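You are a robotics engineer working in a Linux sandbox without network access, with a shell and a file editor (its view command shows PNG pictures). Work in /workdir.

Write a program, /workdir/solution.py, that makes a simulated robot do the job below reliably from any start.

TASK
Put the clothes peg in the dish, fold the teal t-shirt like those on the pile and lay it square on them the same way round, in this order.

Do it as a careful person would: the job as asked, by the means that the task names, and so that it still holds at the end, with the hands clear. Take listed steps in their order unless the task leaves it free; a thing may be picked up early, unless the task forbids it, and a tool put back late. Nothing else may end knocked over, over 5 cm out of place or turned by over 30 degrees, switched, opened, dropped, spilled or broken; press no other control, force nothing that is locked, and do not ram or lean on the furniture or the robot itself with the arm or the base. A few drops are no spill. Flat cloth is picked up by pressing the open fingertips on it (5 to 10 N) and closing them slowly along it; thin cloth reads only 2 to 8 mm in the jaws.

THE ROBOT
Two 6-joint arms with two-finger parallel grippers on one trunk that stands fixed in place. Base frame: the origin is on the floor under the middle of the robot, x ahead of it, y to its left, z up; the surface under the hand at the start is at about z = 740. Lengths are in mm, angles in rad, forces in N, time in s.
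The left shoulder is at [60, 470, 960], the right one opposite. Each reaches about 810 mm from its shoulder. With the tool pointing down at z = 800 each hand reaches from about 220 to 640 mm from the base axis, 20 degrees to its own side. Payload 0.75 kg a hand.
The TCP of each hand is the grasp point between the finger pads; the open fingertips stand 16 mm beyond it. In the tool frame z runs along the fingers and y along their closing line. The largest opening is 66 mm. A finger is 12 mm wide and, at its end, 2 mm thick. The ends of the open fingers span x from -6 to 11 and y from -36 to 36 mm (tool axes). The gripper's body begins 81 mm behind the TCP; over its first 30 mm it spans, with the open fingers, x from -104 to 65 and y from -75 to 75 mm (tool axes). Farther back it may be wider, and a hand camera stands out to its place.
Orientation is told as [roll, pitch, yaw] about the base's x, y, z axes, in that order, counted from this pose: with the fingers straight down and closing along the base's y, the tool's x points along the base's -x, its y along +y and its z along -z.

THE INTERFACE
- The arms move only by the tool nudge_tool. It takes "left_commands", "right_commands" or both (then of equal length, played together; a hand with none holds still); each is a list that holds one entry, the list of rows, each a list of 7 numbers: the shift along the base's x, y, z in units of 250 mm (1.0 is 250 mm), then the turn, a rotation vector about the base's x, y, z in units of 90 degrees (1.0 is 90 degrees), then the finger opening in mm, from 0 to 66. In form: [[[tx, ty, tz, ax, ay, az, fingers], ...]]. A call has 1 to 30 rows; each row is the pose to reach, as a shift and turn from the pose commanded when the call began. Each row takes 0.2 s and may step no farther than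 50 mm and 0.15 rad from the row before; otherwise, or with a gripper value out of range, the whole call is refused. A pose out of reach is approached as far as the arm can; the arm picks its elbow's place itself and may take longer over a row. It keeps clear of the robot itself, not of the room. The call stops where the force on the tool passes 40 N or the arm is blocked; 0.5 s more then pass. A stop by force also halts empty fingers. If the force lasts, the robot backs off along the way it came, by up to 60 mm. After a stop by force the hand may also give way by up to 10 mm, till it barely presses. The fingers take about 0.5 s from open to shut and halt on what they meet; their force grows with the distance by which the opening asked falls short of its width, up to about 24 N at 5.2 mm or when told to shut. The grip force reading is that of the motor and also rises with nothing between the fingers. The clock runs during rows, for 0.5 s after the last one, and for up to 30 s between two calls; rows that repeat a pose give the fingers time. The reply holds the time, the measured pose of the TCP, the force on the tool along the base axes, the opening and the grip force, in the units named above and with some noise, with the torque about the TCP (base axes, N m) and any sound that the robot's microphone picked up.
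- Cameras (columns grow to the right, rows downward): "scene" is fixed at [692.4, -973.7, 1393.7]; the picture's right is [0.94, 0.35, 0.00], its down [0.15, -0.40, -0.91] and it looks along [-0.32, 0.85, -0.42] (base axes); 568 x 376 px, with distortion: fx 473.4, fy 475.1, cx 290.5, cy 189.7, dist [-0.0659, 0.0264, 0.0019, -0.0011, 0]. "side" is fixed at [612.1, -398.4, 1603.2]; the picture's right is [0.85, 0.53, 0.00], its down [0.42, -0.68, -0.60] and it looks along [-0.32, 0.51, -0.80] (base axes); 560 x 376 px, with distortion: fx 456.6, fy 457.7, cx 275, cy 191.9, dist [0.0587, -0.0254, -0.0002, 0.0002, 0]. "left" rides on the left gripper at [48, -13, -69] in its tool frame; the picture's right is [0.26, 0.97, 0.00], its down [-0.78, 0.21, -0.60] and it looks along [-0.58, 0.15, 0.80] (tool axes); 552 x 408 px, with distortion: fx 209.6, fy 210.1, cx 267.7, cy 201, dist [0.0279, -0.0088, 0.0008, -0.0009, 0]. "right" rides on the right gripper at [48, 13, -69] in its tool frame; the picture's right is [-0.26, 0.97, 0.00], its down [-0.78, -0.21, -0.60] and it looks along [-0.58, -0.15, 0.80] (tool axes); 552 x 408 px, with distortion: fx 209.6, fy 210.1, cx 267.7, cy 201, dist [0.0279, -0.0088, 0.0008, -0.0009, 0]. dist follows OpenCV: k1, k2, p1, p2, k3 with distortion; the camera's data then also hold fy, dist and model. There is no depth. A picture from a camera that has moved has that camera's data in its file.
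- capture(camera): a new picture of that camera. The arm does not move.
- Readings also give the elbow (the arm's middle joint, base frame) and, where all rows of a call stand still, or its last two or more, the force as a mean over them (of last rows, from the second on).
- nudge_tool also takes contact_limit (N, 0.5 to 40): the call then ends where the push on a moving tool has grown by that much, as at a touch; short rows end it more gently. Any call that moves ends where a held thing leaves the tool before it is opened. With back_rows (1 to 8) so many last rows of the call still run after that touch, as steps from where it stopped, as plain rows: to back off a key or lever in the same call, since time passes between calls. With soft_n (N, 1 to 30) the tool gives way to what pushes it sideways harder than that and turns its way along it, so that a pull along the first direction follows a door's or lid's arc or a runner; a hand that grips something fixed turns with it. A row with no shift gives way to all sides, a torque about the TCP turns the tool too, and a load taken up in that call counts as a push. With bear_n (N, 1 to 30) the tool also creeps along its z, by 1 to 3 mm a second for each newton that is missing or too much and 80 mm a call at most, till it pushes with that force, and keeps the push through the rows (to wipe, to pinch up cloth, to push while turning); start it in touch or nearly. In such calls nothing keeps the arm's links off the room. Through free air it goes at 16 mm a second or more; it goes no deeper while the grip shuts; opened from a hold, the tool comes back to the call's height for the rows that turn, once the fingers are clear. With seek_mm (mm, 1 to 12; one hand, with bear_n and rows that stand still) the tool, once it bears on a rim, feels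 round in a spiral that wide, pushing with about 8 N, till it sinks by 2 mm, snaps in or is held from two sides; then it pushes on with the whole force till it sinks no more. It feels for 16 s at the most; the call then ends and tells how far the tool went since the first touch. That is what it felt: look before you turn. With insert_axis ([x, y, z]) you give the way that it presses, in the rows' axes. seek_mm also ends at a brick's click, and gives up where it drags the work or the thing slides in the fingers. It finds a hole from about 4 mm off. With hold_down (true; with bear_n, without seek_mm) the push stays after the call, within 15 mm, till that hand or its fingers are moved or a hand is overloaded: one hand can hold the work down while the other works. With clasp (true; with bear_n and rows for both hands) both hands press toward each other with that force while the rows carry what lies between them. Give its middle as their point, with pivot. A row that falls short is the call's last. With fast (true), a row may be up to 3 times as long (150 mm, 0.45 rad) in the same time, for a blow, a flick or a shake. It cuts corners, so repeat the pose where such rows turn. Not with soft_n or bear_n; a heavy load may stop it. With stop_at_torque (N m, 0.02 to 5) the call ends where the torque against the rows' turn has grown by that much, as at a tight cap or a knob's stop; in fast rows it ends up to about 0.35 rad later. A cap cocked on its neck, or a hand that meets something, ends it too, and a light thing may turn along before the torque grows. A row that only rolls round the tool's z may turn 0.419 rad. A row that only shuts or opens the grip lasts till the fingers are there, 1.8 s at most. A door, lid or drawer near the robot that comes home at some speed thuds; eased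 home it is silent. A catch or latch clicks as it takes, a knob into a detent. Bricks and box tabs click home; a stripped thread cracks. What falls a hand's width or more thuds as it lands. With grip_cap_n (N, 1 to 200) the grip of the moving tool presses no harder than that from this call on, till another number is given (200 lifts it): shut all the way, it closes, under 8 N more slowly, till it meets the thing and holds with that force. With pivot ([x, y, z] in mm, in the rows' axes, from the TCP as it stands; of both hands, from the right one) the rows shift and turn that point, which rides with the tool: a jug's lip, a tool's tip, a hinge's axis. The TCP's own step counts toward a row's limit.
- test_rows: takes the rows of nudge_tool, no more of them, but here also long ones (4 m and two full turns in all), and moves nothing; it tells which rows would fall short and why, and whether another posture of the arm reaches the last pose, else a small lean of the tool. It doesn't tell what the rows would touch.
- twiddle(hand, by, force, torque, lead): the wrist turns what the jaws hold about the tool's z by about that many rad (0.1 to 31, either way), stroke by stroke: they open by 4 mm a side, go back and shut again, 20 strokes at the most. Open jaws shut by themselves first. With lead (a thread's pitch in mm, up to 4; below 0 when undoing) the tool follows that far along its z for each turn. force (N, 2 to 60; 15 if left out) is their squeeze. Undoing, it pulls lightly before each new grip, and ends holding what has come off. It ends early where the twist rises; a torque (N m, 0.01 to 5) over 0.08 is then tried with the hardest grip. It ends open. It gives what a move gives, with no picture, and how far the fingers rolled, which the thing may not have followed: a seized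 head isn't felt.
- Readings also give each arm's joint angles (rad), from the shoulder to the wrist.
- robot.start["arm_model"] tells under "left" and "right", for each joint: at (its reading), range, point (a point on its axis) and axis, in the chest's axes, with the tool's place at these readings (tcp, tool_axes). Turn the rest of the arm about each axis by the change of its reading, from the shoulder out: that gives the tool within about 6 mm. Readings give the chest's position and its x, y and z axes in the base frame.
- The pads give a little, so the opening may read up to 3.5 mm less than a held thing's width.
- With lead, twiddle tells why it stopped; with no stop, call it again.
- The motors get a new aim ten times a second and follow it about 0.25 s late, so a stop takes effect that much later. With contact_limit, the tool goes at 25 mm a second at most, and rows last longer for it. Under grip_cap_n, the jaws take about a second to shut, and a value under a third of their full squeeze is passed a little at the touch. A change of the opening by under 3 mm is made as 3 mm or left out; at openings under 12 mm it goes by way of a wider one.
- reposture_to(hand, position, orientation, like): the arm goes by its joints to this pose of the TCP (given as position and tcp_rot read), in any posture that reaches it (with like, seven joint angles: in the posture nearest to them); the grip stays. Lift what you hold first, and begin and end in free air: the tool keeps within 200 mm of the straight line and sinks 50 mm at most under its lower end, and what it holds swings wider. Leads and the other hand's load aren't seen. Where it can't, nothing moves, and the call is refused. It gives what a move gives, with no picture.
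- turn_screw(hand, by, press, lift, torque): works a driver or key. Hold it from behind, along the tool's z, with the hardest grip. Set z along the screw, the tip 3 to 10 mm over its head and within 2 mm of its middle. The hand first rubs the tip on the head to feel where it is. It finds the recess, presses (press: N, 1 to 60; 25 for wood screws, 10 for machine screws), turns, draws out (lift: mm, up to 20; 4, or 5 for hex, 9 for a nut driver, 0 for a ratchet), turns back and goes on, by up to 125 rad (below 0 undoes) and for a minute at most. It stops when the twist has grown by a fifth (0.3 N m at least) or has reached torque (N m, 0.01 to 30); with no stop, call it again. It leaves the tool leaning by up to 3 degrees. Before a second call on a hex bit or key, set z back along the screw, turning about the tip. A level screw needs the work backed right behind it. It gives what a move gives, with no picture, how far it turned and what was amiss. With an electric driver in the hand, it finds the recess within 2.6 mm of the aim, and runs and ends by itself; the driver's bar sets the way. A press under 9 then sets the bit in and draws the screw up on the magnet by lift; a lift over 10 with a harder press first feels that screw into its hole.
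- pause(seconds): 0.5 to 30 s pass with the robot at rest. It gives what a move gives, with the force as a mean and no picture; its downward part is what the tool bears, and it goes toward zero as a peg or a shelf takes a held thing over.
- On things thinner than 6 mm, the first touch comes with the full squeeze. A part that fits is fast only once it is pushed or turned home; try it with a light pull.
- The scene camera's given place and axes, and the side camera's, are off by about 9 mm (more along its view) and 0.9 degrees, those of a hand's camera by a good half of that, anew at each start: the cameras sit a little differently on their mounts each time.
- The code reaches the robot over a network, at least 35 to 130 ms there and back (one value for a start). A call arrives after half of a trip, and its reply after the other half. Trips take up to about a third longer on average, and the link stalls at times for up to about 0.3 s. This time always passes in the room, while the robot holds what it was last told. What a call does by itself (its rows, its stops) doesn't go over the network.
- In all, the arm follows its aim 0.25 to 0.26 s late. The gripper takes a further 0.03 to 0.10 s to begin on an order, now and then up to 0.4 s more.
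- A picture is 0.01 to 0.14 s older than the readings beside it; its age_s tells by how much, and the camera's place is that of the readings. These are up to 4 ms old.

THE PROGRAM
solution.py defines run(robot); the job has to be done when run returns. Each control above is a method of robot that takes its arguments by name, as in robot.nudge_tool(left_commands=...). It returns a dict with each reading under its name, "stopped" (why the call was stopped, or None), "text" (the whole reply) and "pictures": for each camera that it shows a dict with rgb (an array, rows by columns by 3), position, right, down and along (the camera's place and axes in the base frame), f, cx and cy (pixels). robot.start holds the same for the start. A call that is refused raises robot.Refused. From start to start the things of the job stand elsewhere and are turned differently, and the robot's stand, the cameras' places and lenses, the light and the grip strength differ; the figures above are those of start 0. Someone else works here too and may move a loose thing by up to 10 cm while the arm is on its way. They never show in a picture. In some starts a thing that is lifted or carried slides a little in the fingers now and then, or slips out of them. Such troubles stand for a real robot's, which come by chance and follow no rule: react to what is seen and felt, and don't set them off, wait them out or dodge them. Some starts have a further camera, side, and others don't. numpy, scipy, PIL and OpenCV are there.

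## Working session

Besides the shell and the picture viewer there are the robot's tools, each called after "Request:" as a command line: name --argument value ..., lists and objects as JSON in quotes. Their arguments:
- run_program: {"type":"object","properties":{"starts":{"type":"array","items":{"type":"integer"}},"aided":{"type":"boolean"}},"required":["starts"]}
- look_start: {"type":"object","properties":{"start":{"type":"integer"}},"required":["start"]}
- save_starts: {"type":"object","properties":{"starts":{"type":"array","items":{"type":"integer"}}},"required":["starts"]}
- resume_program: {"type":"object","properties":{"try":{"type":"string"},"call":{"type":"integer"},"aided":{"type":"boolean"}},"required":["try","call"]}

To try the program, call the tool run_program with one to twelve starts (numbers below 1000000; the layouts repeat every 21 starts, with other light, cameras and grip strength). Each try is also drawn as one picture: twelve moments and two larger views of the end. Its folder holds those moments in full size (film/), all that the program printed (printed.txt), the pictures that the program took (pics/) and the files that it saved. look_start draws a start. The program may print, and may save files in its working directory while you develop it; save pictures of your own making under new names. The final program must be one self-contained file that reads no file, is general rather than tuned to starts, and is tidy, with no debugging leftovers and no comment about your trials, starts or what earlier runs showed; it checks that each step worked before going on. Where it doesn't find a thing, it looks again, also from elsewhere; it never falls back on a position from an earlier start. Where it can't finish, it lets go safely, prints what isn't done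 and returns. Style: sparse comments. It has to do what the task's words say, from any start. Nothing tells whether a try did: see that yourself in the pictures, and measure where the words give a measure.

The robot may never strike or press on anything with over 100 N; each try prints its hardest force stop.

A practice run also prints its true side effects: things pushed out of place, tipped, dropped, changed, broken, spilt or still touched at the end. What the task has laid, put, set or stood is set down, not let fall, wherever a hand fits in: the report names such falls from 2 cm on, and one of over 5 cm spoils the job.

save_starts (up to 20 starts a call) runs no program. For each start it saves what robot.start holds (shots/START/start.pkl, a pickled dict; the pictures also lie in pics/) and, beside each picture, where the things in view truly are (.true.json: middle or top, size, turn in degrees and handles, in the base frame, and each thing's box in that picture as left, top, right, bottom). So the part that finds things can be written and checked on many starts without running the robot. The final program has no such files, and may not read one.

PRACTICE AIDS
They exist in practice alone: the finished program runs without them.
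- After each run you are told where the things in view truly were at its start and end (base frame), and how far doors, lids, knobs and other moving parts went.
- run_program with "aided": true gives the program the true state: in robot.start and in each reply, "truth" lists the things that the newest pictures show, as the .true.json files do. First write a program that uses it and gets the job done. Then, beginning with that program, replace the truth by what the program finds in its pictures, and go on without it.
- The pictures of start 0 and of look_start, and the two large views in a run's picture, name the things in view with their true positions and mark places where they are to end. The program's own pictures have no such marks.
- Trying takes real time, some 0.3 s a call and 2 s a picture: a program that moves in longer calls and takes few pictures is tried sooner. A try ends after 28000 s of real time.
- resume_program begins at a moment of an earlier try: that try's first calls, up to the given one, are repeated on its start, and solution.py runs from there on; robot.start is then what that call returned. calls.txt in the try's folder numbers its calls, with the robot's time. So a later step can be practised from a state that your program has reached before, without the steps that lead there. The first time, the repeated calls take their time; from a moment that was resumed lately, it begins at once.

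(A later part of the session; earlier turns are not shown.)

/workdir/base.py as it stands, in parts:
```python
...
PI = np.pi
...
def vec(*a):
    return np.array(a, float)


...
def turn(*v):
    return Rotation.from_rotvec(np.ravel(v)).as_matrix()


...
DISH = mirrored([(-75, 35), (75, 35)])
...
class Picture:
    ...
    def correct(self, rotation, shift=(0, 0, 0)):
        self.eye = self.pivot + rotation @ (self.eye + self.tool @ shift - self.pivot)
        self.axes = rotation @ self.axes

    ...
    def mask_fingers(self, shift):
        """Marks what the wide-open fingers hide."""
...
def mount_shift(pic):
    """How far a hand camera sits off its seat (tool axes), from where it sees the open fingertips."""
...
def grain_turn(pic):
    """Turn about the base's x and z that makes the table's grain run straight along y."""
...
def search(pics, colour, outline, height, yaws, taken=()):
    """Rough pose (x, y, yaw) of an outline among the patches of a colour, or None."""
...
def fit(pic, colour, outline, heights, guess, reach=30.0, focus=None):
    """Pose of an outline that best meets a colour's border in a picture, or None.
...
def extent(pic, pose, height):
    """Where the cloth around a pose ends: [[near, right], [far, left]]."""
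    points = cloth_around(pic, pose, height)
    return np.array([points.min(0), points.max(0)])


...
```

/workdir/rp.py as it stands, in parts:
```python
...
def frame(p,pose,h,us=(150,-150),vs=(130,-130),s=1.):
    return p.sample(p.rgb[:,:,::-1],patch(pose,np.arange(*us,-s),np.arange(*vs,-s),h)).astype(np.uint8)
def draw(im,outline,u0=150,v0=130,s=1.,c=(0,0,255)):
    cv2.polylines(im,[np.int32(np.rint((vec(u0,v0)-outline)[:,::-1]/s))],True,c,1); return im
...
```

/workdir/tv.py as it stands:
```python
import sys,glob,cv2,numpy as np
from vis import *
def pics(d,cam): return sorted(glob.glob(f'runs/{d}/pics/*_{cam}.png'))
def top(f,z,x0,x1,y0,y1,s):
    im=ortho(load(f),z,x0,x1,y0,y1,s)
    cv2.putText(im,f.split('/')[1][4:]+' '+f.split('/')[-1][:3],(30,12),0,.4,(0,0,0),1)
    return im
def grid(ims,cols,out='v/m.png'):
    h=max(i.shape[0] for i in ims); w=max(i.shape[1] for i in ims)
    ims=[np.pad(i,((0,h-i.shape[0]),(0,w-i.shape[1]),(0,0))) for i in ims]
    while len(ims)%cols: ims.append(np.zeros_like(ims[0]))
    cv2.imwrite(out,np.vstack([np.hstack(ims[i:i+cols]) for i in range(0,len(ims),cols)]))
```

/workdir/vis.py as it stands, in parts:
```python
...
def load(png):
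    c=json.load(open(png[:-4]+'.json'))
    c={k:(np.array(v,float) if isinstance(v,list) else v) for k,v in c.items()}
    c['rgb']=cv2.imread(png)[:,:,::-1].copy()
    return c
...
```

View /workdir/runs/043_start278/film.png

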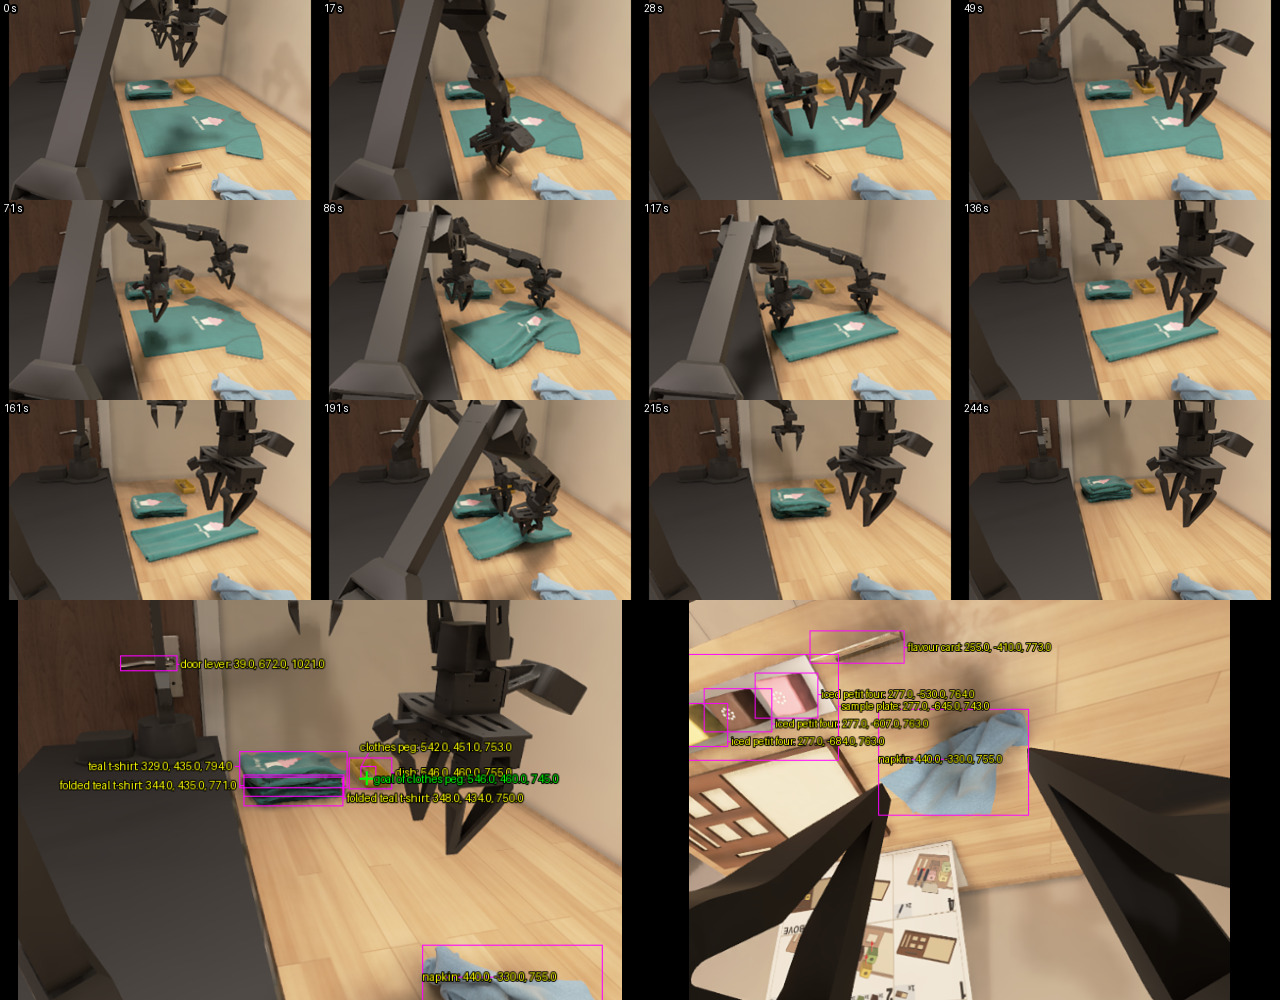

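```bash
cd /workdir && cat rp.py | head -50; cat c_geo.py | sed -n 1,67p; grep -n "^def \|^class \|    def " c_vis.py c_vis2.py
```

```text
from base import *
import glob,cv2
from vis import load
from tv import grid
def shots(run):
    """corrected hand pictures of a run: list of (call, Picture)"""
    fs=sorted(f for f in glob.glob(f'runs/{run}/pics/*.png') if f.endswith(('left.png','right.png')) and '/000_' not in f)
    cs=sorted(glob.glob(f'runs/{run}/cam*.npy')); out=[]
    L=[l for l in open(f'runs/{run}/notes.txt') if l.startswith('    look')]
    for f,c in zip(fs,cs):
        h=f.split('_')[-1][:-4]; p=Picture(load(f),h); a=np.load(c)
        m=[l for l in L if f'look {h}' in l][-1].split()[-1]
        p.mask_fingers(np.zeros(3) if m=='None' else vec(*eval(m)))
        p.eye,p.axes,p.pivot=a[0],a[1:4].T,a[4]; p.n=int(c[-7:-4]); p.f=f; out.append(p)
    return out
def masks(p,s=.6):
    im=p.rgb[:,:,::-1].copy(); 
    for m,c in ((p.dish,(0,0,255)),(p.teal,(255,255,0)),(p.wood,(255,0,255))):
        im[m&~morph(m,cv2.MORPH_ERODE,1)]=c
    return cv2.resize(im,None,fx=s,fy=s,interpolation=cv2.INTER_AREA)
def frame(p,pose,h,us=(150,-150),vs=(130,-130),s=1.):
    return p.sample(p.rgb[:,:,::-1],patch(pose,np.arange(*us,-s),np.arange(*vs,-s),h)).astype(np.uint8)
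def draw(im,outline,u0=150,v0=130,s=1.,c=(0,0,255)):
    cv2.polylines(im,[np.int32(np.rint((vec(u0,v0)-outline)[:,::-1]/s))],True,c,1); return im
def named(run,tag):
    """pictures taken just before a note that begins with tag"""
    S={p.n:p for p in shots(run)}; out=[]; n=None
    for l in open(f'runs/{run}/notes.txt'):
        m=re.match(r'\[(\d+)\] pic',l)
        if m: n=int(m[1])
        if l.strip().startswith(tag): out.append(S[n])
    return out
"""Peg into the dish, then fold the t-shirt and lay it on the pile."""
import re

import cv2
import numpy as np
from scipy.optimize import least_squares, minimize
from scipy.spatial.transform import Rotation

PI = np.pi
HANDS = ("left", "right")
SIDE = {"left": 1, "right": -1}
TABLE = 740.0
OPEN = 66.0
TIP = np.array([2.5, 0.0, 16.0])
DOWN = np.diag([-1.0, 1.0, -1.0])


def vec(*a):
    return np.array(a, float)


def unit(v):
    return v / np.linalg.norm(v)


def heading(a):
    return vec(np.cos(a), np.sin(a), 0)


def turn(*v):
    return Rotation.from_rotvec(np.ravel(v)).as_matrix()


def rotvec(R):
    return Rotation.from_matrix(R).as_rotvec()


def wrap(a, period=2 * PI):
    return (a + period / 2) % period - period / 2


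def at(p, height):
    return vec(p[0], p[1], TABLE + height)


def place(pose, u, v, height=0.0):
    """Base-frame point at (u, v) of a thing that lies at pose (x, y, yaw)."""
    return at(pose, height) + heading(pose[2]) * u + heading(pose[2] + PI / 2) * v


def local(pose, p):
    c, s = np.cos(pose[2]), np.sin(pose[2])
    return (np.asarray(p)[..., :2] - pose[:2]) @ np.array([[c, -s], [s, c]])


def mirrored(half):
    return np.array(half + [(u, -v) for u, v in half[::-1] if v], float)


# Outlines in mm: u runs toward the collar, v to the left.
SHIRT = mirrored([(0, 166), (261, 166), (249, 206), (338, 260), (408, 142), (448, 54), (438, 30), (434, 0)])
STRIP = mirrored([(0, 92), (440, 92)])
PILE = mirrored([(-110, 72), (-100, 89), (89, 90), (108, 53), (98, 30), (94, 0)])
DISH = mirrored([(-75, 35), (75, 35)])
PILE_HEIGHT = 38.0


c_vis.py:3:def blur(a, sigma):
c_vis.py:7:def morph(mask, op, r):
c_vis.py:12:def nearest_rotation(columns):
c_vis.py:17:def camera_mount(hand):
c_vis.py:23:class Picture:
c_vis.py:24:    def __init__(self, data, hand=None):
c_vis.py:51:    def rays(self, px):
c_vis.py:55:    def project(self, points):
c_vis.py:66:    def sample(self, image, points):
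c_vis.py:70:    def correct(self, rotation, shift=(0, 0, 0)):
c_vis.py:74:    def fingertips(self, shift):
c_vis.py:80:    def mask_fingers(self, shift):
c_vis.py:90:    def rim(self, mask):
c_vis.py:108:def hit(eye, rays, height):
c_vis.py:112:def mount_shift(pic):
c_vis.py:134:def grain_turn(pic):
c_vis.py:162:    def smear(w, step):
c_vis.py:176:def search(pics, colour, outline, height, yaws, taken=()):
c_vis.py:205:def fit(pic, colour, outline, heights, guess, reach=30.0, focus=None):
c_vis.py:217:    def pose_of(x):
c_vis.py:220:    def points(x, rays, height):
c_vis.py:245:        def misses(x):
c_vis.py:248:        def residuals(x):
c_vis2.py:3:def patch(pose, us, vs, height):
c_vis2.py:8:def find_peg(pic, near, radius, trust=0.0):
c_vis2.py:20:    def shifted(a, du, dv):
c_vis2.py:23:    def slots(angle):
c_vis2.py:48:def peg_beyond(pic, slot):
c_vis2.py:64:def room_beside(pic, peg):
c_vis2.py:71:class Emblem:
c_vis2.py:74:    def __init__(self, pic, pose, us, height):
c_vis2.py:79:    def read(pic, pose, us, vs, height):
c_vis2.py:87:    def locate(self, pic, guess, focus, height, margin=20):
c_vis2.py:105:def edge_of(pic, pose, u, side, height=4.0):
c_vis2.py:115:def cloth_around(pic, pose, height):
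c_vis2.py:123:def extent(pic, pose, height):
```

```bash
cd /workdir && cat > fin.py <<'E'
# usage: fin.py run 'start:ux,uy,uyaw,dishx,dishy' ...
import sys
from rp import *
run=sys.argv[1]; A=[]
for a in sys.argv[2:]:
    k,v=a.split(':'); ux,uy,yaw,dx,dy=map(float,v.split(','))
    f=sorted(glob.glob(f'runs/{run}_start{k}/pics/*_left.png'))[-1]
    p=Picture(load(f),'left'); m=mount_shift(p); m=np.zeros(3) if m is None else m
    p.mask_fingers(m); p.correct(np.eye(3),m)
    for _ in range(2):
        r=grain_turn(p)
        if r is not None: p.correct(turn(r[0],0,r[1]))
    g=vec(ux,uy,np.radians(yaw+90))
    d=search([p],'dish',DISH,20,np.arange(-PI,0,0.1)); d=None if d is None else fit(p,'dish',DISH,[5,30],d,15)
    if d is not None: p.eye=p.eye+(dx-d[0],dy-d[1],0)
    e=extent(p,g,45)
    print(k,'dish corr',None if d is None else np.round((dx-d[0],dy-d[1])),'extent u',np.round(e[:,0]),'v',np.round(e[:,1]),'size',np.round(e[1]-e[0]))
    s=.9; im=frame(p,g,48,(235,-145),(140,-140),s); draw(im,np.array([(110,90),(110,-90),(-110,-90),(-110,90)]),235,140,s)
    draw(im,np.array([(125,105),(125,-105),(-125,-105),(-125,105)]),235,140,s,(0,255,255))
    cv2.putText(im,k,(5,15),0,.5,(255,255,255),1); A.append(im)
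grid(A,5 if len(A)<11 else 6,'v/m.png')
E
python3 fin.py 043 273:350,441,-83,547,460 274:335,447,-89,496,460 275:365,545,-87,546,560 276:337,533,-94,499,510 277:355,436,-88,546,460 278:344,435,-82,546,460 279:347,432,-87,546,460 280:360,452,-90,549,459 281:352,454,-88,548,460 282:348,454,-89,540,461
```

```text
273 dish corr [ 4. 26.] extent u [-144.  112.] v [-86. 106.] size [256. 192.]
274 dish corr [-2. 15.] extent u [-124.  106.] v [-82. 106.] size [230. 188.]
275 dish corr [-2. 31.] extent u [-130.  114.] v [-94.  98.] size [244. 192.]
276 dish corr [-8. 20.] extent u [-134.  104.] v [-82. 114.] size [238. 196.]
277 dish corr [6. 9.] extent u [-130.  124.] v [-102.  102.] size [254. 204.]
278 dish corr [13.  9.] extent u [-136.  122.] v [-92. 106.] size [258. 198.]
279 dish corr [-1. 15.] extent u [-130.  116.] v [-84. 108.] size [246. 192.]
280 dish corr [-17.   4.] extent u [-130.  112.] v [-80. 110.] size [242. 190.]
281 dish corr [ 8. 15.] extent u [-136.  118.] v [-92. 114.] size [254. 206.]
282 dish corr [-9.  5.] extent u [-126.  108.] v [-86.  98.] size [234. 184.]
```

View /workdir/v/m.png

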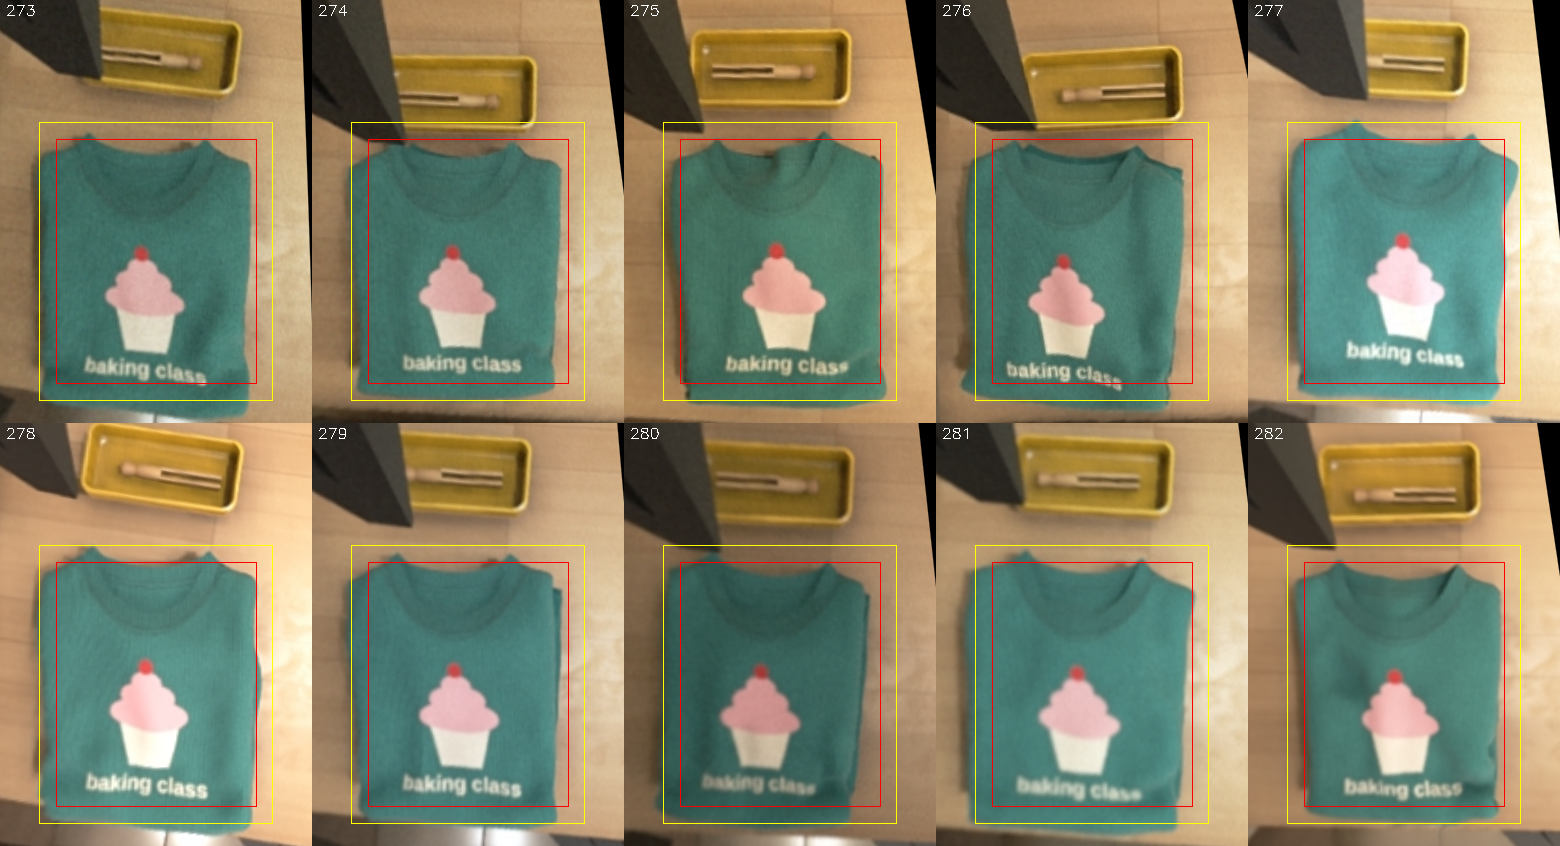

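```bash
cd /workdir && for d in runs/042_* ; do echo $d; grep -E "^    (K|C) (end)" $d/notes.txt; grep "^    packet" $d/notes.txt | tail -1; done; cat shots/*/pics/*side.true.json 2>/dev/null | head -0; python3 - <<'E'
import json,glob
f=sorted(glob.glob('/workdir/shots/*/**/*side*.true.json',recursive=True))[0]
for t in json.load(open(f)) if isinstance(json.load(open(f)),list) else json.load(open(f))['things']:
    if 'shirt' in t['name']: print(t)
E
```

```text
runs/042_start185
    C end [[65,47,48],[62,-48,45],[55,33,51],[63,-17,50],[106,1.58,43]] 821 [66,66] [[336,414,4.0],[342,407,1.00]]
    K end [[-113,-81],[85,-105],[92,107],[-110,89]] [-13,0.91] 0.31
    packet [347,245,0.01] [[4.6,-5.5],0.10] 0.95 [[-24,-18],[12,8.0]] [350,242,0.05]
runs/042_start187
    C end [[60,47,46],[49,-19,47],[51,23,49],[41,-54,61],[100,1.49,43]] 821 [66,66] [[370,461,-2.0],[369,453,-3.0]]
    K end [[77,-103],[90,98],[-117,79],[-119,-80]] [-20,-1.70] 0.29
    packet [352,229,-0.02] [[6.0,0.18],0.03] 0.93 [[-22,-12],[8.0,4.0]] [348,225,0.03]
runs/042_start212
    C end [[69,49,48],[73,-14,52],[44,40,53],[43,-46,67],[100,15,43]] 815 [66,66] [[348,543,5.0],[353,542,5.0]]
    K end [[-105,-82],[95,-86],[95,101],[-115,81]] [-15,5.3] 0.28
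    packet [367,246,0.03] [[10.0,0.60],0.06] 0.87 [[-14,-8.0],[6.0,8.0]] [367,243,0.01]
runs/042_start220
    C end [[60,36,47],[83,-20,46],[24,48,52],[70,-5.8,49],[107,-5.1,46]] 821 [66,66] [[346,490,-1.00],[351,484,-1.00]]
    K end [[98,-92],[90,110],[-107,87],[-104,-84]] [-12,4.8] 0.29
    packet [339,232,-0.02] [[5.2,-14],0.09] 0.93 [[-16,-16],[12,8.0]] [343,221,-0.09]
runs/042_start230
    C end [[51,17,47],[57,-29,47],[52,9.6,45],[33,-54,65],[108,8.4,43]] 821 [66,66] [[378,442,-5.0],[375,434,-5.0]]
    K end [[82,-95],[112,85],[-101,96],[-119,-66]] [-16,4.6] 0.28
    packet [343,245,-0.05] [[14,2.00],-0.00] 0.95 [[-22,-10],[10,2.0]] [327,245,-0.14]
runs/042_start251
    C end [[72,53,52],[74,26,49],[48,13,51],[31,-48,52],[100,14,43]] 824 [66,66] [[368,445,-3.0],[367,438,-3.0]]
    K end [[86,-83],[96,97],[-111,88],[-101,-70]] [-13,15] 0.26
    packet [345,234,-0.04] [[12,2.4],0.03] 0.88 [[-18,0.00],[6.0,8.0]] [348,238,-0.07]
{'name': 'teal t-shirt', 'centre': [468.0, 90.0, 742.0], 'corners': [[237.0, -76.0, 742.0], [583.0, -162.0, 743.0], [583.0, 342.0, 743.0], [237.0, 257.0, 742.0]], 'top_z': 748.0, 'own_corners': [[237.0, 257.0, 742.0], [237.0, -76.0, 742.0], [583.0, -162.0, 743.0], [583.0, 342.0, 743.0]], 'lies_open': 1.0, 'neck': [671.0, 90.0, 742.0], 'box': [205, 160, 447, 385]}
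{'name': 'folded teal t-shirt', 'centre': [361.0, 442.0, 771.0], 'size': [189.0, 229.0, 21.0], 'yaw': -84.0, 'tilt': 0, 'foot_top_z': [761.0, 782.0], 'box': [314, 93, 411, 163]}
{'name': 'folded teal t-shirt', 'centre': [361.0, 448.0, 750.0], 'size': [189.0, 229.0, 21.0], 'yaw': -87.0, 'tilt': 0, 'foot_top_z': [738.0, 762.0], 'box': [311, 120, 408, 166]}
```

Request:
run_program --starts '[283,284,285,286,287,288,289,290,291,292,293]'

```text
start 283: the program ran to its end; ended at 245 s after 133 calls; force stops 0; side effects: none; picture: runs/044_start283/film.png
truly, at the start (base frame, mm): clothes peg middle [294.0, -223.0, 748.0], turned -11.0 degrees; class dish top [545.0, 460.0, 745.0], turned -90.0 degrees; teal t-shirt middle [468.0, 90.0, 742.0], its own corners (two of the hem, then the upper outer ends) [[237.0, 257.0, 742.0], [237.0, -76.0, 742.0], [583.0, -162.0, 743.0], [583.0, 342.0, 743.0]], the middle of its top edge [671.0, 90.0, 742.0], 100% lying open; napkin middle [440.0, -330.0, 755.0], its own corners [[436.0, -238.0, 741.0], [396.0, -324.0, 741.0], [435.0, -487.0, 741.0], [569.0, -301.0, 741.0]], 31% lying open; folded teal t-shirt middle [348.0, 486.0, 771.0], turned -89.0 degrees; flavour card middle [255.0, -410.0, 773.0], turned -90.0 degrees; folded teal t-shirt middle [346.0, 490.0, 750.0], turned -91.0 degrees; dish middle [545.0, 460.0, 755.0], turned -90.0 degrees
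truly, at the end (base frame, mm): clothes peg middle [536.0, 456.0, 753.0], turned -92.0 degrees; class dish top [540.0, 461.0, 745.0], turned -87.0 degrees; teal t-shirt middle [321.0, 487.0, 796.0], its own corners (two of the hem, then the upper outer ends) [[396.0, 501.0, 791.0], [388.0, 442.0, 787.0], [363.0, 518.0, 790.0], [373.0, 441.0, 803.0]], the middle of its top edge [444.0, 501.0, 783.0], 29% lying open; flavour card middle [255.0, -410.0, 773.0], turned -90.0 degrees; napkin middle [440.0, -330.0, 755.0], its own corners [[436.0, -238.0, 741.0], [396.0, -324.0, 741.0], [435.0, -487.0, 741.0], [569.0, -301.0, 741.0]], 31% lying open; iced petit four middle [277.0, -530.0, 764.0], turned -96.0 degrees; folded teal t-shirt middle [339.0, 489.0, 771.0], turned -88.0 degrees; folded teal t-shirt middle [345.0, 486.0, 750.0], turned -88.0 degrees; iced petit four middle [277.0, -607.0, 763.0], turned -92.0 degrees; door lever middle [39.0, 672.0, 1021.0], turned to -0.0 degrees (shut 0.0, open 40.0); dish middle [540.0, 461.0, 755.0], turned -87.0 degrees; sample plate middle [277.0, -645.0, 743.0], turned -90.0 degrees; iced petit four middle [277.0, -684.0, 763.0], turned -86.0 degrees
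truly, parts that move: door lever turns from 0 (shut) to 40 (open) degrees: -0 at the start, -0 to -0 on the way, -0 at the end

start 284: the program ran to its end; ended at 239 s after 138 calls; force stops 0; side effects: none; picture: runs/044_start284/film.png
truly, at the start (base frame, mm): clothes peg middle [277.0, -212.0, 748.0], turned -70.0 degrees; class dish top [545.0, 460.0, 745.0], turned -90.0 degrees; teal t-shirt middle [468.0, 90.0, 742.0], its own corners (two of the hem, then the upper outer ends) [[237.0, 257.0, 742.0], [237.0, -76.0, 742.0], [583.0, -162.0, 743.0], [583.0, 342.0, 743.0]], the middle of its top edge [671.0, 90.0, 742.0], 100% lying open; folded teal t-shirt middle [366.0, 454.0, 771.0], turned -88.0 degrees; folded teal t-shirt middle [365.0, 458.0, 750.0], turned -91.0 degrees; dish middle [545.0, 460.0, 755.0], turned -90.0 degrees; napkin middle [440.0, -330.0, 755.0], its own corners [[436.0, -238.0, 741.0], [396.0, -324.0, 741.0], [435.0, -487.0, 741.0], [569.0, -301.0, 741.0]], 31% lying open
truly, at the end (base frame, mm): clothes peg middle [543.0, 456.0, 753.0], turned -91.0 degrees; class dish top [545.0, 460.0, 745.0], turned -90.0 degrees; teal t-shirt middle [347.0, 458.0, 796.0], its own corners (two of the hem, then the upper outer ends) [[424.0, 534.0, 786.0], [426.0, 465.0, 795.0], [411.0, 492.0, 789.0], [401.0, 411.0, 798.0]], the middle of its top edge [465.0, 460.0, 783.0], 30% lying open; flavour card middle [255.0, -410.0, 773.0], turned -90.0 degrees; napkin middle [440.0, -330.0, 755.0], its own corners [[436.0, -238.0, 741.0], [396.0, -324.0, 741.0], [435.0, -487.0, 741.0], [569.0, -301.0, 741.0]], 31% lying open; iced petit four middle [277.0, -530.0, 764.0], turned -96.0 degrees; folded teal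 t-shirt middle [359.0, 451.0, 771.0], turned -85.0 degrees; folded teal t-shirt middle [362.0, 448.0, 750.0], turned -87.0 degrees; iced petit four middle [277.0, -607.0, 763.0], turned -92.0 degrees; dish middle [545.0, 460.0, 755.0], turned -90.0 degrees; sample plate middle [277.0, -645.0, 743.0], turned -90.0 degrees; door lever middle [39.0, 672.0, 1021.0], turned to -0.0 degrees (shut 0.0, open 40.0); iced petit four middle [277.0, -684.0, 763.0], turned -86.0 degrees
truly, parts that move: door lever turns from 0 (shut) to 40 (open) degrees: -0 at the start, -0 to -0 on the way, -0 at the end

start 285: the program ran to its end; ended at 247 s after 136 calls; force stops 0; side effects: none; picture: runs/044_start285/film.png
truly, at the start (base frame, mm): clothes peg middle [272.0, -132.0, 748.0], turned -128.0 degrees; class dish top [495.0, 460.0, 745.0], turned -90.0 degrees; teal t-shirt middle [418.0, 90.0, 742.0], its own corners (two of the hem, then the upper outer ends) [[187.0, 256.0, 742.0], [187.0, -77.0, 742.0], [533.0, -163.0, 743.0], [533.0, 342.0, 743.0]], the middle of its top edge [621.0, 90.0, 742.0], 100% lying open; folded teal t-shirt middle [309.0, 424.0, 771.0], turned -89.0 degrees; folded teal t-shirt middle [307.0, 428.0, 750.0], turned -91.0 degrees; dish middle [495.0, 460.0, 755.0], turned -90.0 degrees; napkin middle [390.0, -330.0, 755.0], its own corners [[386.0, -238.0, 741.0], [346.0, -324.0, 741.0], [384.0, -487.0, 741.0], [519.0, -301.0, 741.0]], 31% lying open; flavour card middle [205.0, -410.0, 773.0], turned -90.0 degrees
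truly, at the end (base frame, mm): clothes peg middle [482.0, 456.0, 753.0], turned -87.0 degrees; class dish top [489.0, 461.0, 745.0], turned -87.0 degrees; teal t-shirt middle [315.0, 436.0, 795.0], its own corners (two of the hem, then the upper outer ends) [[414.0, 471.0, 792.0], [417.0, 437.0, 793.0], [377.0, 467.0, 796.0], [348.0, 373.0, 795.0]], the middle of its top edge [424.0, 437.0, 792.0], 26% lying open; napkin middle [390.0, -330.0, 755.0], its own corners [[386.0, -238.0, 741.0], [346.0, -324.0, 741.0], [384.0, -487.0, 741.0], [519.0, -301.0, 741.0]], 31% lying open; flavour card middle [205.0, -410.0, 773.0], turned -90.0 degrees; folded teal t-shirt middle [337.0, 436.0, 771.0], turned -91.0 degrees; iced petit four middle [227.0, -530.0, 764.0], turned -96.0 degrees; folded teal t-shirt middle [337.0, 425.0, 750.0], turned -94.0 degrees; dish middle [489.0, 461.0, 755.0], turned -87.0 degrees; iced petit four middle [227.0, -607.0, 763.0], turned -92.0 degrees; sample plate middle [227.0, -645.0, 743.0], turned -90.0 degrees; door lever middle [-11.0, 672.0, 1021.0], turned to -0.0 degrees (shut 0.0, open 40.0); iced petit four middle [227.0, -684.0, 763.0], turned -86.0 degrees
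truly, parts that move: door lever turns from 0 (shut) to 40 (open) degrees: -0 at the start, -0 to -0 on the way, -0 at the end

start 286: the program ran to its end; ended at 262 s after 140 calls; force stops 0; side effects: none; picture: runs/044_start286/film.png
truly, at the start (base frame, mm): clothes peg middle [287.0, -173.0, 748.0], turned -17.0 degrees; class dish top [495.0, 460.0, 745.0], turned -90.0 degrees; teal t-shirt middle [418.0, 90.0, 742.0], its own corners (two of the hem, then the upper outer ends) [[187.0, 257.0, 742.0], [187.0, -76.0, 742.0], [533.0, -162.0, 743.0], [533.0, 342.0, 743.0]], the middle of its top edge [621.0, 90.0, 742.0], 100% lying open; folded teal t-shirt middle [310.0, 419.0, 771.0], turned -93.0 degrees; folded teal t-shirt middle [308.0, 419.0, 750.0], turned -96.0 degrees; dish middle [495.0, 460.0, 755.0], turned -90.0 degrees; napkin middle [390.0, -330.0, 755.0], its own corners [[386.0, -238.0, 741.0], [346.0, -324.0, 741.0], [385.0, -487.0, 741.0], [519.0, -301.0, 741.0]], 31% lying open; flavour card middle [205.0, -410.0, 773.0], turned -90.0 degrees
truly, at the end (base frame, mm): clothes peg middle [497.0, 456.0, 753.0], turned -91.0 degrees; class dish top [496.0, 460.0, 745.0], turned -90.0 degrees; teal t-shirt middle [286.0, 418.0, 794.0], its own corners (two of the hem, then the upper outer ends) [[346.0, 459.0, 786.0], [359.0, 381.0, 787.0], [363.0, 448.0, 783.0], [350.0, 382.0, 797.0]], the middle of its top edge [411.0, 443.0, 783.0], 30% lying open; napkin middle [390.0, -330.0, 755.0], its own corners [[386.0, -238.0, 741.0], [346.0, -324.0, 741.0], [385.0, -487.0, 741.0], [519.0, -301.0, 741.0]], 31% lying open; flavour card middle [205.0, -410.0, 773.0], turned -90.0 degrees; iced petit four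 middle [227.0, -530.0, 764.0], turned -96.0 degrees; folded teal t-shirt middle [305.0, 422.0, 771.0], turned -83.0 degrees; folded teal t-shirt middle [311.0, 419.0, 750.0], turned -86.0 degrees; iced petit four middle [227.0, -607.0, 763.0], turned -92.0 degrees; dish middle [496.0, 460.0, 755.0], turned -90.0 degrees; sample plate middle [227.0, -645.0, 743.0], turned -90.0 degrees; iced petit four middle [227.0, -684.0, 763.0], turned -86.0 degrees; door lever middle [-11.0, 672.0, 1021.0], turned to -0.0 degrees (shut 0.0, open 40.0)
truly, parts that move: door lever turns from 0 (shut) to 40 (open) degrees: -0 at the start, -0 to -0 on the way, -0 at the end

start 287: the program ran to its end; ended at 236 s after 134 calls; force stops 0; side effects: none; picture: runs/044_start287/film.png
truly, at the start (base frame, mm): clothes peg middle [283.0, -108.0, 748.0], turned 17.0 degrees; class dish top [545.0, 460.0, 745.0], turned -90.0 degrees; teal t-shirt middle [468.0, 90.0, 742.0], its own corners (two of the hem, then the upper outer ends) [[237.0, 256.0, 742.0], [237.0, -77.0, 742.0], [583.0, -163.0, 743.0], [583.0, 342.0, 743.0]], the middle of its top edge [671.0, 90.0, 742.0], 100% lying open; folded teal t-shirt middle [354.0, 476.0, 771.0], turned -91.0 degrees; folded teal t-shirt middle [352.0, 478.0, 750.0], turned -94.0 degrees; dish middle [545.0, 460.0, 755.0], turned -90.0 degrees; napkin middle [440.0, -330.0, 755.0], its own corners [[436.0, -238.0, 741.0], [396.0, -324.0, 741.0], [434.0, -487.0, 741.0], [569.0, -301.0, 741.0]], 31% lying open; flavour card middle [255.0, -410.0, 773.0], turned -90.0 degrees
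truly, at the end (base frame, mm): clothes peg middle [544.0, 456.0, 753.0], turned -91.0 degrees; class dish top [547.0, 460.0, 745.0], turned -90.0 degrees; teal t-shirt middle [322.0, 483.0, 795.0], its own corners (two of the hem, then the upper outer ends) [[393.0, 532.0, 789.0], [396.0, 447.0, 785.0], [376.0, 494.0, 787.0], [383.0, 434.0, 803.0]], the middle of its top edge [447.0, 486.0, 783.0], 28% lying open; flavour card middle [255.0, -410.0, 773.0], turned -90.0 degrees; napkin middle [440.0, -330.0, 755.0], its own corners [[436.0, -238.0, 741.0], [396.0, -324.0, 741.0], [434.0, -487.0, 741.0], [569.0, -301.0, 741.0]], 31% lying open; iced petit four middle [277.0, -530.0, 764.0], turned -96.0 degrees; folded teal t-shirt middle [339.0, 477.0, 771.0], turned -87.0 degrees; folded teal t-shirt middle [346.0, 473.0, 750.0], turned -88.0 degrees; iced petit four middle [277.0, -607.0, 763.0], turned -92.0 degrees; dish middle [547.0, 460.0, 755.0], turned -90.0 degrees; door lever middle [39.0, 672.0, 1021.0], turned to -0.0 degrees (shut 0.0, open 40.0); sample plate middle [277.0, -645.0, 743.0], turned -90.0 degrees; iced petit four middle [277.0, -684.0, 763.0], turned -86.0 degrees
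truly, parts that move: door lever turns from 0 (shut) to 40 (open) degrees: -0 at the start, -0 to -0 on the way, -0 at the end

start 288: the program ran to its end; ended at 263 s after 141 calls; force stops 0; side effects: none; picture: runs/044_start288/film.png
truly, at the start (base frame, mm): clothes peg middle [277.0, -178.0, 748.0], turned 3.0 degrees; class dish top [545.0, 560.0, 745.0], turned -90.0 degrees; teal t-shirt middle [468.0, 190.0, 742.0], its own corners (two of the hem, then the upper outer ends) [[237.0, 356.0, 742.0], [237.0, 23.0, 742.0], [583.0, -63.0, 743.0], [583.0, 442.0, 743.0]], the middle of its top edge [671.0, 190.0, 742.0], 100% lying open; folded teal t-shirt middle [354.0, 557.0, 771.0], turned -89.0 degrees; folded teal t-shirt middle [353.0, 560.0, 750.0], turned -92.0 degrees; napkin middle [440.0, -230.0, 755.0], its own corners [[436.0, -138.0, 741.0], [396.0, -224.0, 741.0], [434.0, -387.0, 741.0], [569.0, -201.0, 741.0]], 31% lying open; flavour card middle [255.0, -310.0, 773.0], turned -90.0 degrees; dish middle [545.0, 560.0, 755.0], turned -90.0 degrees
truly, at the end (base frame, mm): clothes peg middle [551.0, 558.0, 753.0], turned -91.0 degrees; class dish top [553.0, 560.0, 745.0], turned -91.0 degrees; teal t-shirt middle [334.0, 564.0, 797.0], its own corners (two of the hem, then the upper outer ends) [[426.0, 583.0, 790.0], [421.0, 528.0, 786.0], [392.0, 589.0, 791.0], [404.0, 525.0, 798.0]], the middle of its top edge [447.0, 569.0, 789.0], 26% lying open; flavour card middle [255.0, -310.0, 773.0], turned -90.0 degrees; iced petit four middle [277.0, -430.0, 764.0], turned -96.0 degrees; napkin middle [440.0, -230.0, 755.0], its own corners [[436.0, -138.0, 741.0], [396.0, -224.0, 741.0], [434.0, -387.0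, 741.0], [569.0, -201.0, 741.0]], 31% lying open; iced petit four middle [277.0, -507.0, 763.0], turned -92.0 degrees; folded teal t-shirt middle [350.0, 562.0, 771.0], turned -89.0 degrees; sample plate middle [277.0, -545.0, 743.0], turned -90.0 degrees; iced petit four middle [277.0, -584.0, 763.0], turned -86.0 degrees; folded teal t-shirt middle [355.0, 557.0, 750.0], turned -89.0 degrees; dish middle [553.0, 560.0, 755.0], turned -91.0 degrees; door lever middle [39.0, 772.0, 1021.0], turned to -0.0 degrees (shut 0.0, open 40.0); iced petit four middle [277.0, -661.0, 763.0], turned -87.0 degrees
truly, parts that move: door lever turns from 0 (shut) to 40 (open) degrees: -0 at the start, -0 to -0 on the way, -0 at the end

start 289: the program ran to its end; ended at 213 s after 116 calls; force stops 0; side effects: none; picture: runs/044_start289/film.png
truly, at the start (base frame, mm): clothes peg middle [314.0, -108.0, 748.0], turned 164.0 degrees; class dish top [545.0, 460.0, 745.0], turned -90.0 degrees; teal t-shirt middle [468.0, 90.0, 742.0], its own corners (two of the hem, then the upper outer ends) [[237.0, 256.0, 742.0], [237.0, -77.0, 742.0], [583.0, -163.0, 743.0], [583.0, 342.0, 743.0]], the middle of its top edge [671.0, 90.0, 742.0], 100% lying open; folded teal t-shirt middle [351.0, 454.0, 771.0], turned -91.0 degrees; folded teal t-shirt middle [349.0, 456.0, 750.0], turned -93.0 degrees; dish middle [545.0, 460.0, 755.0], turned -90.0 degrees; napkin middle [440.0, -330.0, 755.0], its own corners [[436.0, -238.0, 741.0], [396.0, -324.0, 741.0], [434.0, -487.0, 741.0], [569.0, -301.0, 741.0]], 31% lying open
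truly, at the end (base frame, mm): clothes peg middle [546.0, 459.0, 753.0], turned 90.0 degrees; class dish top [548.0, 460.0, 745.0], turned -90.0 degrees; teal t-shirt middle [359.0, 464.0, 797.0], its own corners (two of the hem, then the upper outer ends) [[430.0, 487.0, 791.0], [439.0, 429.0, 789.0], [412.0, 447.0, 799.0], [407.0, 404.0, 802.0]], the middle of its top edge [479.0, 431.0, 785.0], 29% lying open; flavour card middle [255.0, -410.0, 773.0], turned -90.0 degrees; napkin middle [440.0, -330.0, 755.0], its own corners [[436.0, -238.0, 741.0], [396.0, -324.0, 741.0], [434.0, -487.0, 741.0], [569.0, -301.0, 741.0]], 31% lying open; iced petit four middle [277.0, -530.0, 764.0], turned -96.0 degrees; folded teal t-shirt middle [371.0, 454.0, 771.0], turned -96.0 degrees; folded teal t-shirt middle [367.0, 445.0, 750.0], turned -96.0 degrees; iced petit four middle [277.0, -607.0, 763.0], turned -92.0 degrees; dish middle [548.0, 460.0, 755.0], turned -90.0 degrees; door lever middle [39.0, 672.0, 1021.0], turned to -0.0 degrees (shut 0.0, open 40.0); sample plate middle [277.0, -645.0, 743.0], turned -90.0 degrees; iced petit four middle [277.0, -684.0, 763.0], turned -86.0 degrees
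truly, parts that move: door lever turns from 0 (shut) to 40 (open) degrees: -0 at the start, -0 to -0 on the way, -0 at the end

start 290: the program ran to its end; ended at 246 s after 138 calls; force stops 0; side effects: none; picture: runs/044_start290/film.png
truly, at the start (base frame, mm): clothes peg middle [385.0, -154.0, 748.0], turned -93.0 degrees; class dish top [545.0, 460.0, 745.0], turned -90.0 degrees; teal t-shirt middle [468.0, 90.0, 742.0], its own corners (two of the hem, then the upper outer ends) [[237.0, 256.0, 742.0], [237.0, -77.0, 742.0], [583.0, -163.0, 743.0], [583.0, 342.0, 743.0]], the middle of its top edge [671.0, 90.0, 742.0], 100% lying open; folded teal t-shirt middle [351.0, 416.0, 771.0], turned -89.0 degrees; folded teal t-shirt middle [349.0, 420.0, 750.0], turned -92.0 degrees; dish middle [545.0, 460.0, 755.0], turned -90.0 degrees
truly, at the end (base frame, mm): clothes peg middle [533.0, 459.0, 753.0], turned -89.0 degrees; class dish top [541.0, 461.0, 745.0], turned -88.0 degrees; teal t-shirt middle [334.0, 418.0, 794.0], its own corners (two of the hem, then the upper outer ends) [[407.0, 491.0, 790.0], [406.0, 417.0, 787.0], [399.0, 446.0, 786.0], [411.0, 407.0, 796.0]], the middle of its top edge [456.0, 420.0, 781.0], 31% lying open; flavour card middle [255.0, -410.0, 773.0], turned -90.0 degrees; napkin middle [440.0, -330.0, 755.0], its own corners [[436.0, -238.0, 741.0], [396.0, -324.0, 741.0], [434.0, -487.0, 741.0], [569.0, -301.0, 741.0]], 31% lying open; iced petit four middle [277.0, -530.0, 764.0], turned -96.0 degrees; folded teal t-shirt middle [340.0, 409.0, 771.0], turned -87.0 degrees; folded teal t-shirt middle [345.0, 404.0, 750.0], turned -88.0 degrees; iced petit four middle [277.0, -607.0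, 763.0], turned -92.0 degrees; dish middle [541.0, 461.0, 755.0], turned -88.0 degrees; sample plate middle [277.0, -645.0, 743.0], turned -90.0 degrees; door lever middle [39.0, 672.0, 1021.0], turned to -0.0 degrees (shut 0.0, open 40.0); iced petit four middle [277.0, -684.0, 763.0], turned -86.0 degrees
truly, parts that move: door lever turns from 0 (shut) to 40 (open) degrees: -0 at the start, -0 to -0 on the way, -0 at the end

start 291: the program ran to its end; ended at 223 s after 115 calls; force stops 0; side effects: none; picture: runs/044_start291/film.png
truly, at the start (base frame, mm): clothes peg middle [266.0, -113.0, 748.0], turned 149.0 degrees; class dish top [495.0, 460.0, 745.0], turned -90.0 degrees; teal t-shirt middle [418.0, 90.0, 742.0], its own corners (two of the hem, then the upper outer ends) [[187.0, 256.0, 742.0], [187.0, -77.0, 742.0], [533.0, -163.0, 743.0], [533.0, 342.0, 743.0]], the middle of its top edge [621.0, 90.0, 742.0], 100% lying open; folded teal t-shirt middle [308.0, 446.0, 771.0], turned -88.0 degrees; folded teal t-shirt middle [306.0, 450.0, 750.0], turned -90.0 degrees; dish middle [495.0, 460.0, 755.0], turned -90.0 degrees; napkin middle [390.0, -330.0, 755.0], its own corners [[386.0, -238.0, 741.0], [346.0, -324.0, 741.0], [384.0, -487.0, 741.0], [519.0, -301.0, 741.0]], 31% lying open
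truly, at the end (base frame, mm): clothes peg middle [492.0, 465.0, 753.0], turned 89.0 degrees; class dish top [496.0, 460.0, 745.0], turned -89.0 degrees; teal t-shirt middle [321.0, 450.0, 797.0], its own corners (two of the hem, then the upper outer ends) [[410.0, 500.0, 788.0], [397.0, 434.0, 795.0], [372.0, 471.0, 786.0], [367.0, 392.0, 805.0]], the middle of its top edge [436.0, 445.0, 783.0], 28% lying open; napkin middle [390.0, -330.0, 755.0], its own corners [[386.0, -238.0, 741.0], [346.0, -324.0, 741.0], [384.0, -487.0, 741.0], [519.0, -301.0, 741.0]], 31% lying open; flavour card middle [205.0, -410.0, 773.0], turned -90.0 degrees; iced petit four middle [227.0, -530.0, 764.0], turned -96.0 degrees; folded teal t-shirt middle [344.0, 446.0, 771.0], turned -92.0 degrees; folded teal t-shirt middle [341.0, 441.0, 750.0], turned -92.0 degrees; dish middle [496.0, 460.0, 755.0], turned -89.0 degrees; iced petit four middle [227.0, -607.0, 763.0], turned -92.0 degrees; sample plate middle [227.0, -645.0, 743.0], turned -90.0 degrees; door lever middle [-11.0, 672.0, 1021.0], turned to -0.0 degrees (shut 0.0, open 40.0); iced petit four middle [227.0, -684.0, 763.0], turned -86.0 degrees
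truly, parts that move: door lever turns from 0 (shut) to 40 (open) degrees: -0 at the start, -0 to -0 on the way, -0 at the end

start 292: the program ran to its end; ended at 250 s after 146 calls; force stops 0; side effects: none; picture: runs/044_start292/film.png
truly, at the start (base frame, mm): clothes peg middle [297.0, -236.0, 748.0], turned -107.0 degrees; class dish top [545.0, 460.0, 745.0], turned -90.0 degrees; teal t-shirt middle [468.0, 90.0, 742.0], its own corners (two of the hem, then the upper outer ends) [[237.0, 257.0, 742.0], [237.0, -76.0, 742.0], [583.0, -162.0, 743.0], [583.0, 342.0, 743.0]], the middle of its top edge [671.0, 90.0, 742.0], 100% lying open; folded teal t-shirt middle [361.0, 459.0, 771.0], turned -90.0 degrees; folded teal t-shirt middle [360.0, 462.0, 750.0], turned -92.0 degrees; dish middle [545.0, 460.0, 755.0], turned -90.0 degrees; napkin middle [440.0, -330.0, 755.0], its own corners [[436.0, -238.0, 741.0], [396.0, -324.0, 741.0], [435.0, -487.0, 741.0], [569.0, -301.0, 741.0]], 31% lying open; flavour card middle [255.0, -410.0, 773.0], turned -90.0 degrees
truly, at the end (base frame, mm): clothes peg middle [545.0, 455.0, 753.0], turned -90.0 degrees; class dish top [545.0, 460.0, 745.0], turned -90.0 degrees; teal t-shirt middle [352.0, 469.0, 795.0], its own corners (two of the hem, then the upper outer ends) [[432.0, 532.0, 786.0], [448.0, 446.0, 787.0], [422.0, 451.0, 792.0], [399.0, 416.0, 804.0]], the middle of its top edge [467.0, 467.0, 783.0], 28% lying open; flavour card middle [255.0, -410.0, 773.0], turned -90.0 degrees; napkin middle [440.0, -330.0, 755.0], its own corners [[436.0, -238.0, 741.0], [396.0, -324.0, 741.0], [435.0, -487.0, 741.0], [569.0, -301.0, 741.0]], 31% lying open; iced petit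 four middle [277.0, -530.0, 764.0], turned -96.0 degrees; folded teal t-shirt middle [366.0, 460.0, 771.0], turned -91.0 degrees; iced petit four middle [277.0, -607.0, 763.0], turned -92.0 degrees; folded teal t-shirt middle [366.0, 455.0, 750.0], turned -91.0 degrees; dish middle [545.0, 460.0, 755.0], turned -90.0 degrees; sample plate middle [277.0, -645.0, 743.0], turned -90.0 degrees; door lever middle [39.0, 672.0, 1021.0], turned to -0.0 degrees (shut 0.0, open 40.0); iced petit four middle [277.0, -684.0, 763.0], turned -86.0 degrees
truly, parts that move: door lever turns from 0 (shut) to 40 (open) degrees: -0 at the start, -0 to -0 on the way, -0 at the end

start 293: the program ran to its end; ended at 263 s after 148 calls; force stops 0; side effects: none; picture: runs/044_start293/film.png
truly, at the start (base frame, mm): clothes peg middle [230.0, -182.0, 748.0], turned 89.0 degrees; class dish top [545.0, 460.0, 745.0], turned -90.0 degrees; teal t-shirt middle [468.0, 90.0, 742.0], its own corners (two of the hem, then the upper outer ends) [[237.0, 257.0, 742.0], [237.0, -76.0, 742.0], [583.0, -162.0, 743.0], [583.0, 342.0, 743.0]], the middle of its top edge [671.0, 90.0, 742.0], 100% lying open; folded teal t-shirt middle [359.0, 443.0, 771.0], turned -92.0 degrees; folded teal t-shirt middle [357.0, 444.0, 750.0], turned -95.0 degrees; dish middle [545.0, 460.0, 755.0], turned -90.0 degrees; napkin middle [440.0, -330.0, 755.0], its own corners [[436.0, -238.0, 741.0], [396.0, -324.0, 741.0], [435.0, -487.0, 741.0], [569.0, -301.0, 741.0]], 31% lying open; flavour card middle [255.0, -410.0, 773.0], turned -90.0 degrees
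truly, at the end (base frame, mm): clothes peg middle [540.0, 462.0, 753.0], turned 90.0 degrees; class dish top [543.0, 460.0, 745.0], turned -90.0 degrees; teal t-shirt middle [346.0, 451.0, 794.0], its own corners (two of the hem, then the upper outer ends) [[433.0, 501.0, 786.0], [422.0, 405.0, 787.0], [400.0, 456.0, 786.0], [397.0, 396.0, 802.0]], the middle of its top edge [470.0, 439.0, 783.0], 30% lying open; flavour card middle [255.0, -410.0, 773.0], turned -90.0 degrees; napkin middle [440.0, -330.0, 755.0], its own corners [[436.0, -238.0, 741.0], [396.0, -324.0, 741.0], [435.0, -487.0, 741.0], [569.0, -301.0, 741.0]], 31% lying open; iced petit four middle [277.0, -530.0, 764.0], turned -96.0 degrees; folded teal t-shirt middle [371.0, 450.0, 771.0], turned -94.0 degrees; folded teal t-shirt middle [371.0, 442.0, 750.0], turned -94.0 degrees; iced petit four middle [277.0, -607.0, 763.0], turned -92.0 degrees; dish middle [543.0, 460.0, 755.0], turned -90.0 degrees; sample plate middle [277.0, -645.0, 743.0], turned -90.0 degrees; door lever middle [39.0, 672.0, 1021.0], turned to -0.0 degrees (shut 0.0, open 40.0); iced petit four middle [277.0, -684.0, 763.0], turned -86.0 degrees
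truly, parts that move: door lever turns from 0 (shut) to 40 (open) degrees: -0 at the start, -0 to -0 on the way, -0 at the end
```

```bash
cd /workdir && for d in runs/044_*; do echo "$d: $(cat $d/printed.txt | head -3)"; done; python3 fin.py 044 283:339,489,-88,540,461 284:359,451,-85,545,460 285:337,436,-91,489,461 286:305,422,-83,496,460 287:339,477,-87,547,460 288:350,562,-89,553,560 289:371,454,-96,548,460 290:340,409,-87,541,461 291:344,446,-92,496,460 292:366,460,-91,545,460 293:371,450,-94,543,460
```

```text
runs/044_start283: 
runs/044_start284: 
runs/044_start285: 
runs/044_start286: 
runs/044_start287: 
runs/044_start288: 
runs/044_start289: 
runs/044_start290: 
runs/044_start291: 
runs/044_start292: 
runs/044_start293: 
283 dish corr [-4. -4.] extent u [-134.  116.] v [-118.   86.] size [250. 204.]
284 dish corr [13. 11.] extent u [-128.  122.] v [-100.  108.] size [250. 208.]
285 dish corr [-19.  -3.] extent u [-132.  104.] v [-104.   94.] size [236. 198.]
286 dish corr [-1. -0.] extent u [-146.  118.] v [-106.  100.] size [264. 206.]
287 dish corr [-3. 24.] extent u [-132.  122.] v [-82. 112.] size [254. 194.]
288 dish corr [-22.  10.] extent u [-132.  106.] v [-96.  98.] size [238. 194.]
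289 dish corr [ 3. -3.] extent u [-122.  126.] v [-94. 100.] size [248. 194.]
290 dish corr [13. 13.] extent u [-126.  128.] v [-98. 122.] size [254. 220.]
291 dish corr [-8. 10.] extent u [-136.  106.] v [-96. 106.] size [242. 202.]
292 dish corr [-10. -16.] extent u [-132.  108.] v [-88. 106.] size [240. 194.]
293 dish corr [ 3. 16.] extent u [-144.  108.] v [-98. 104.] size [252. 202.]
```

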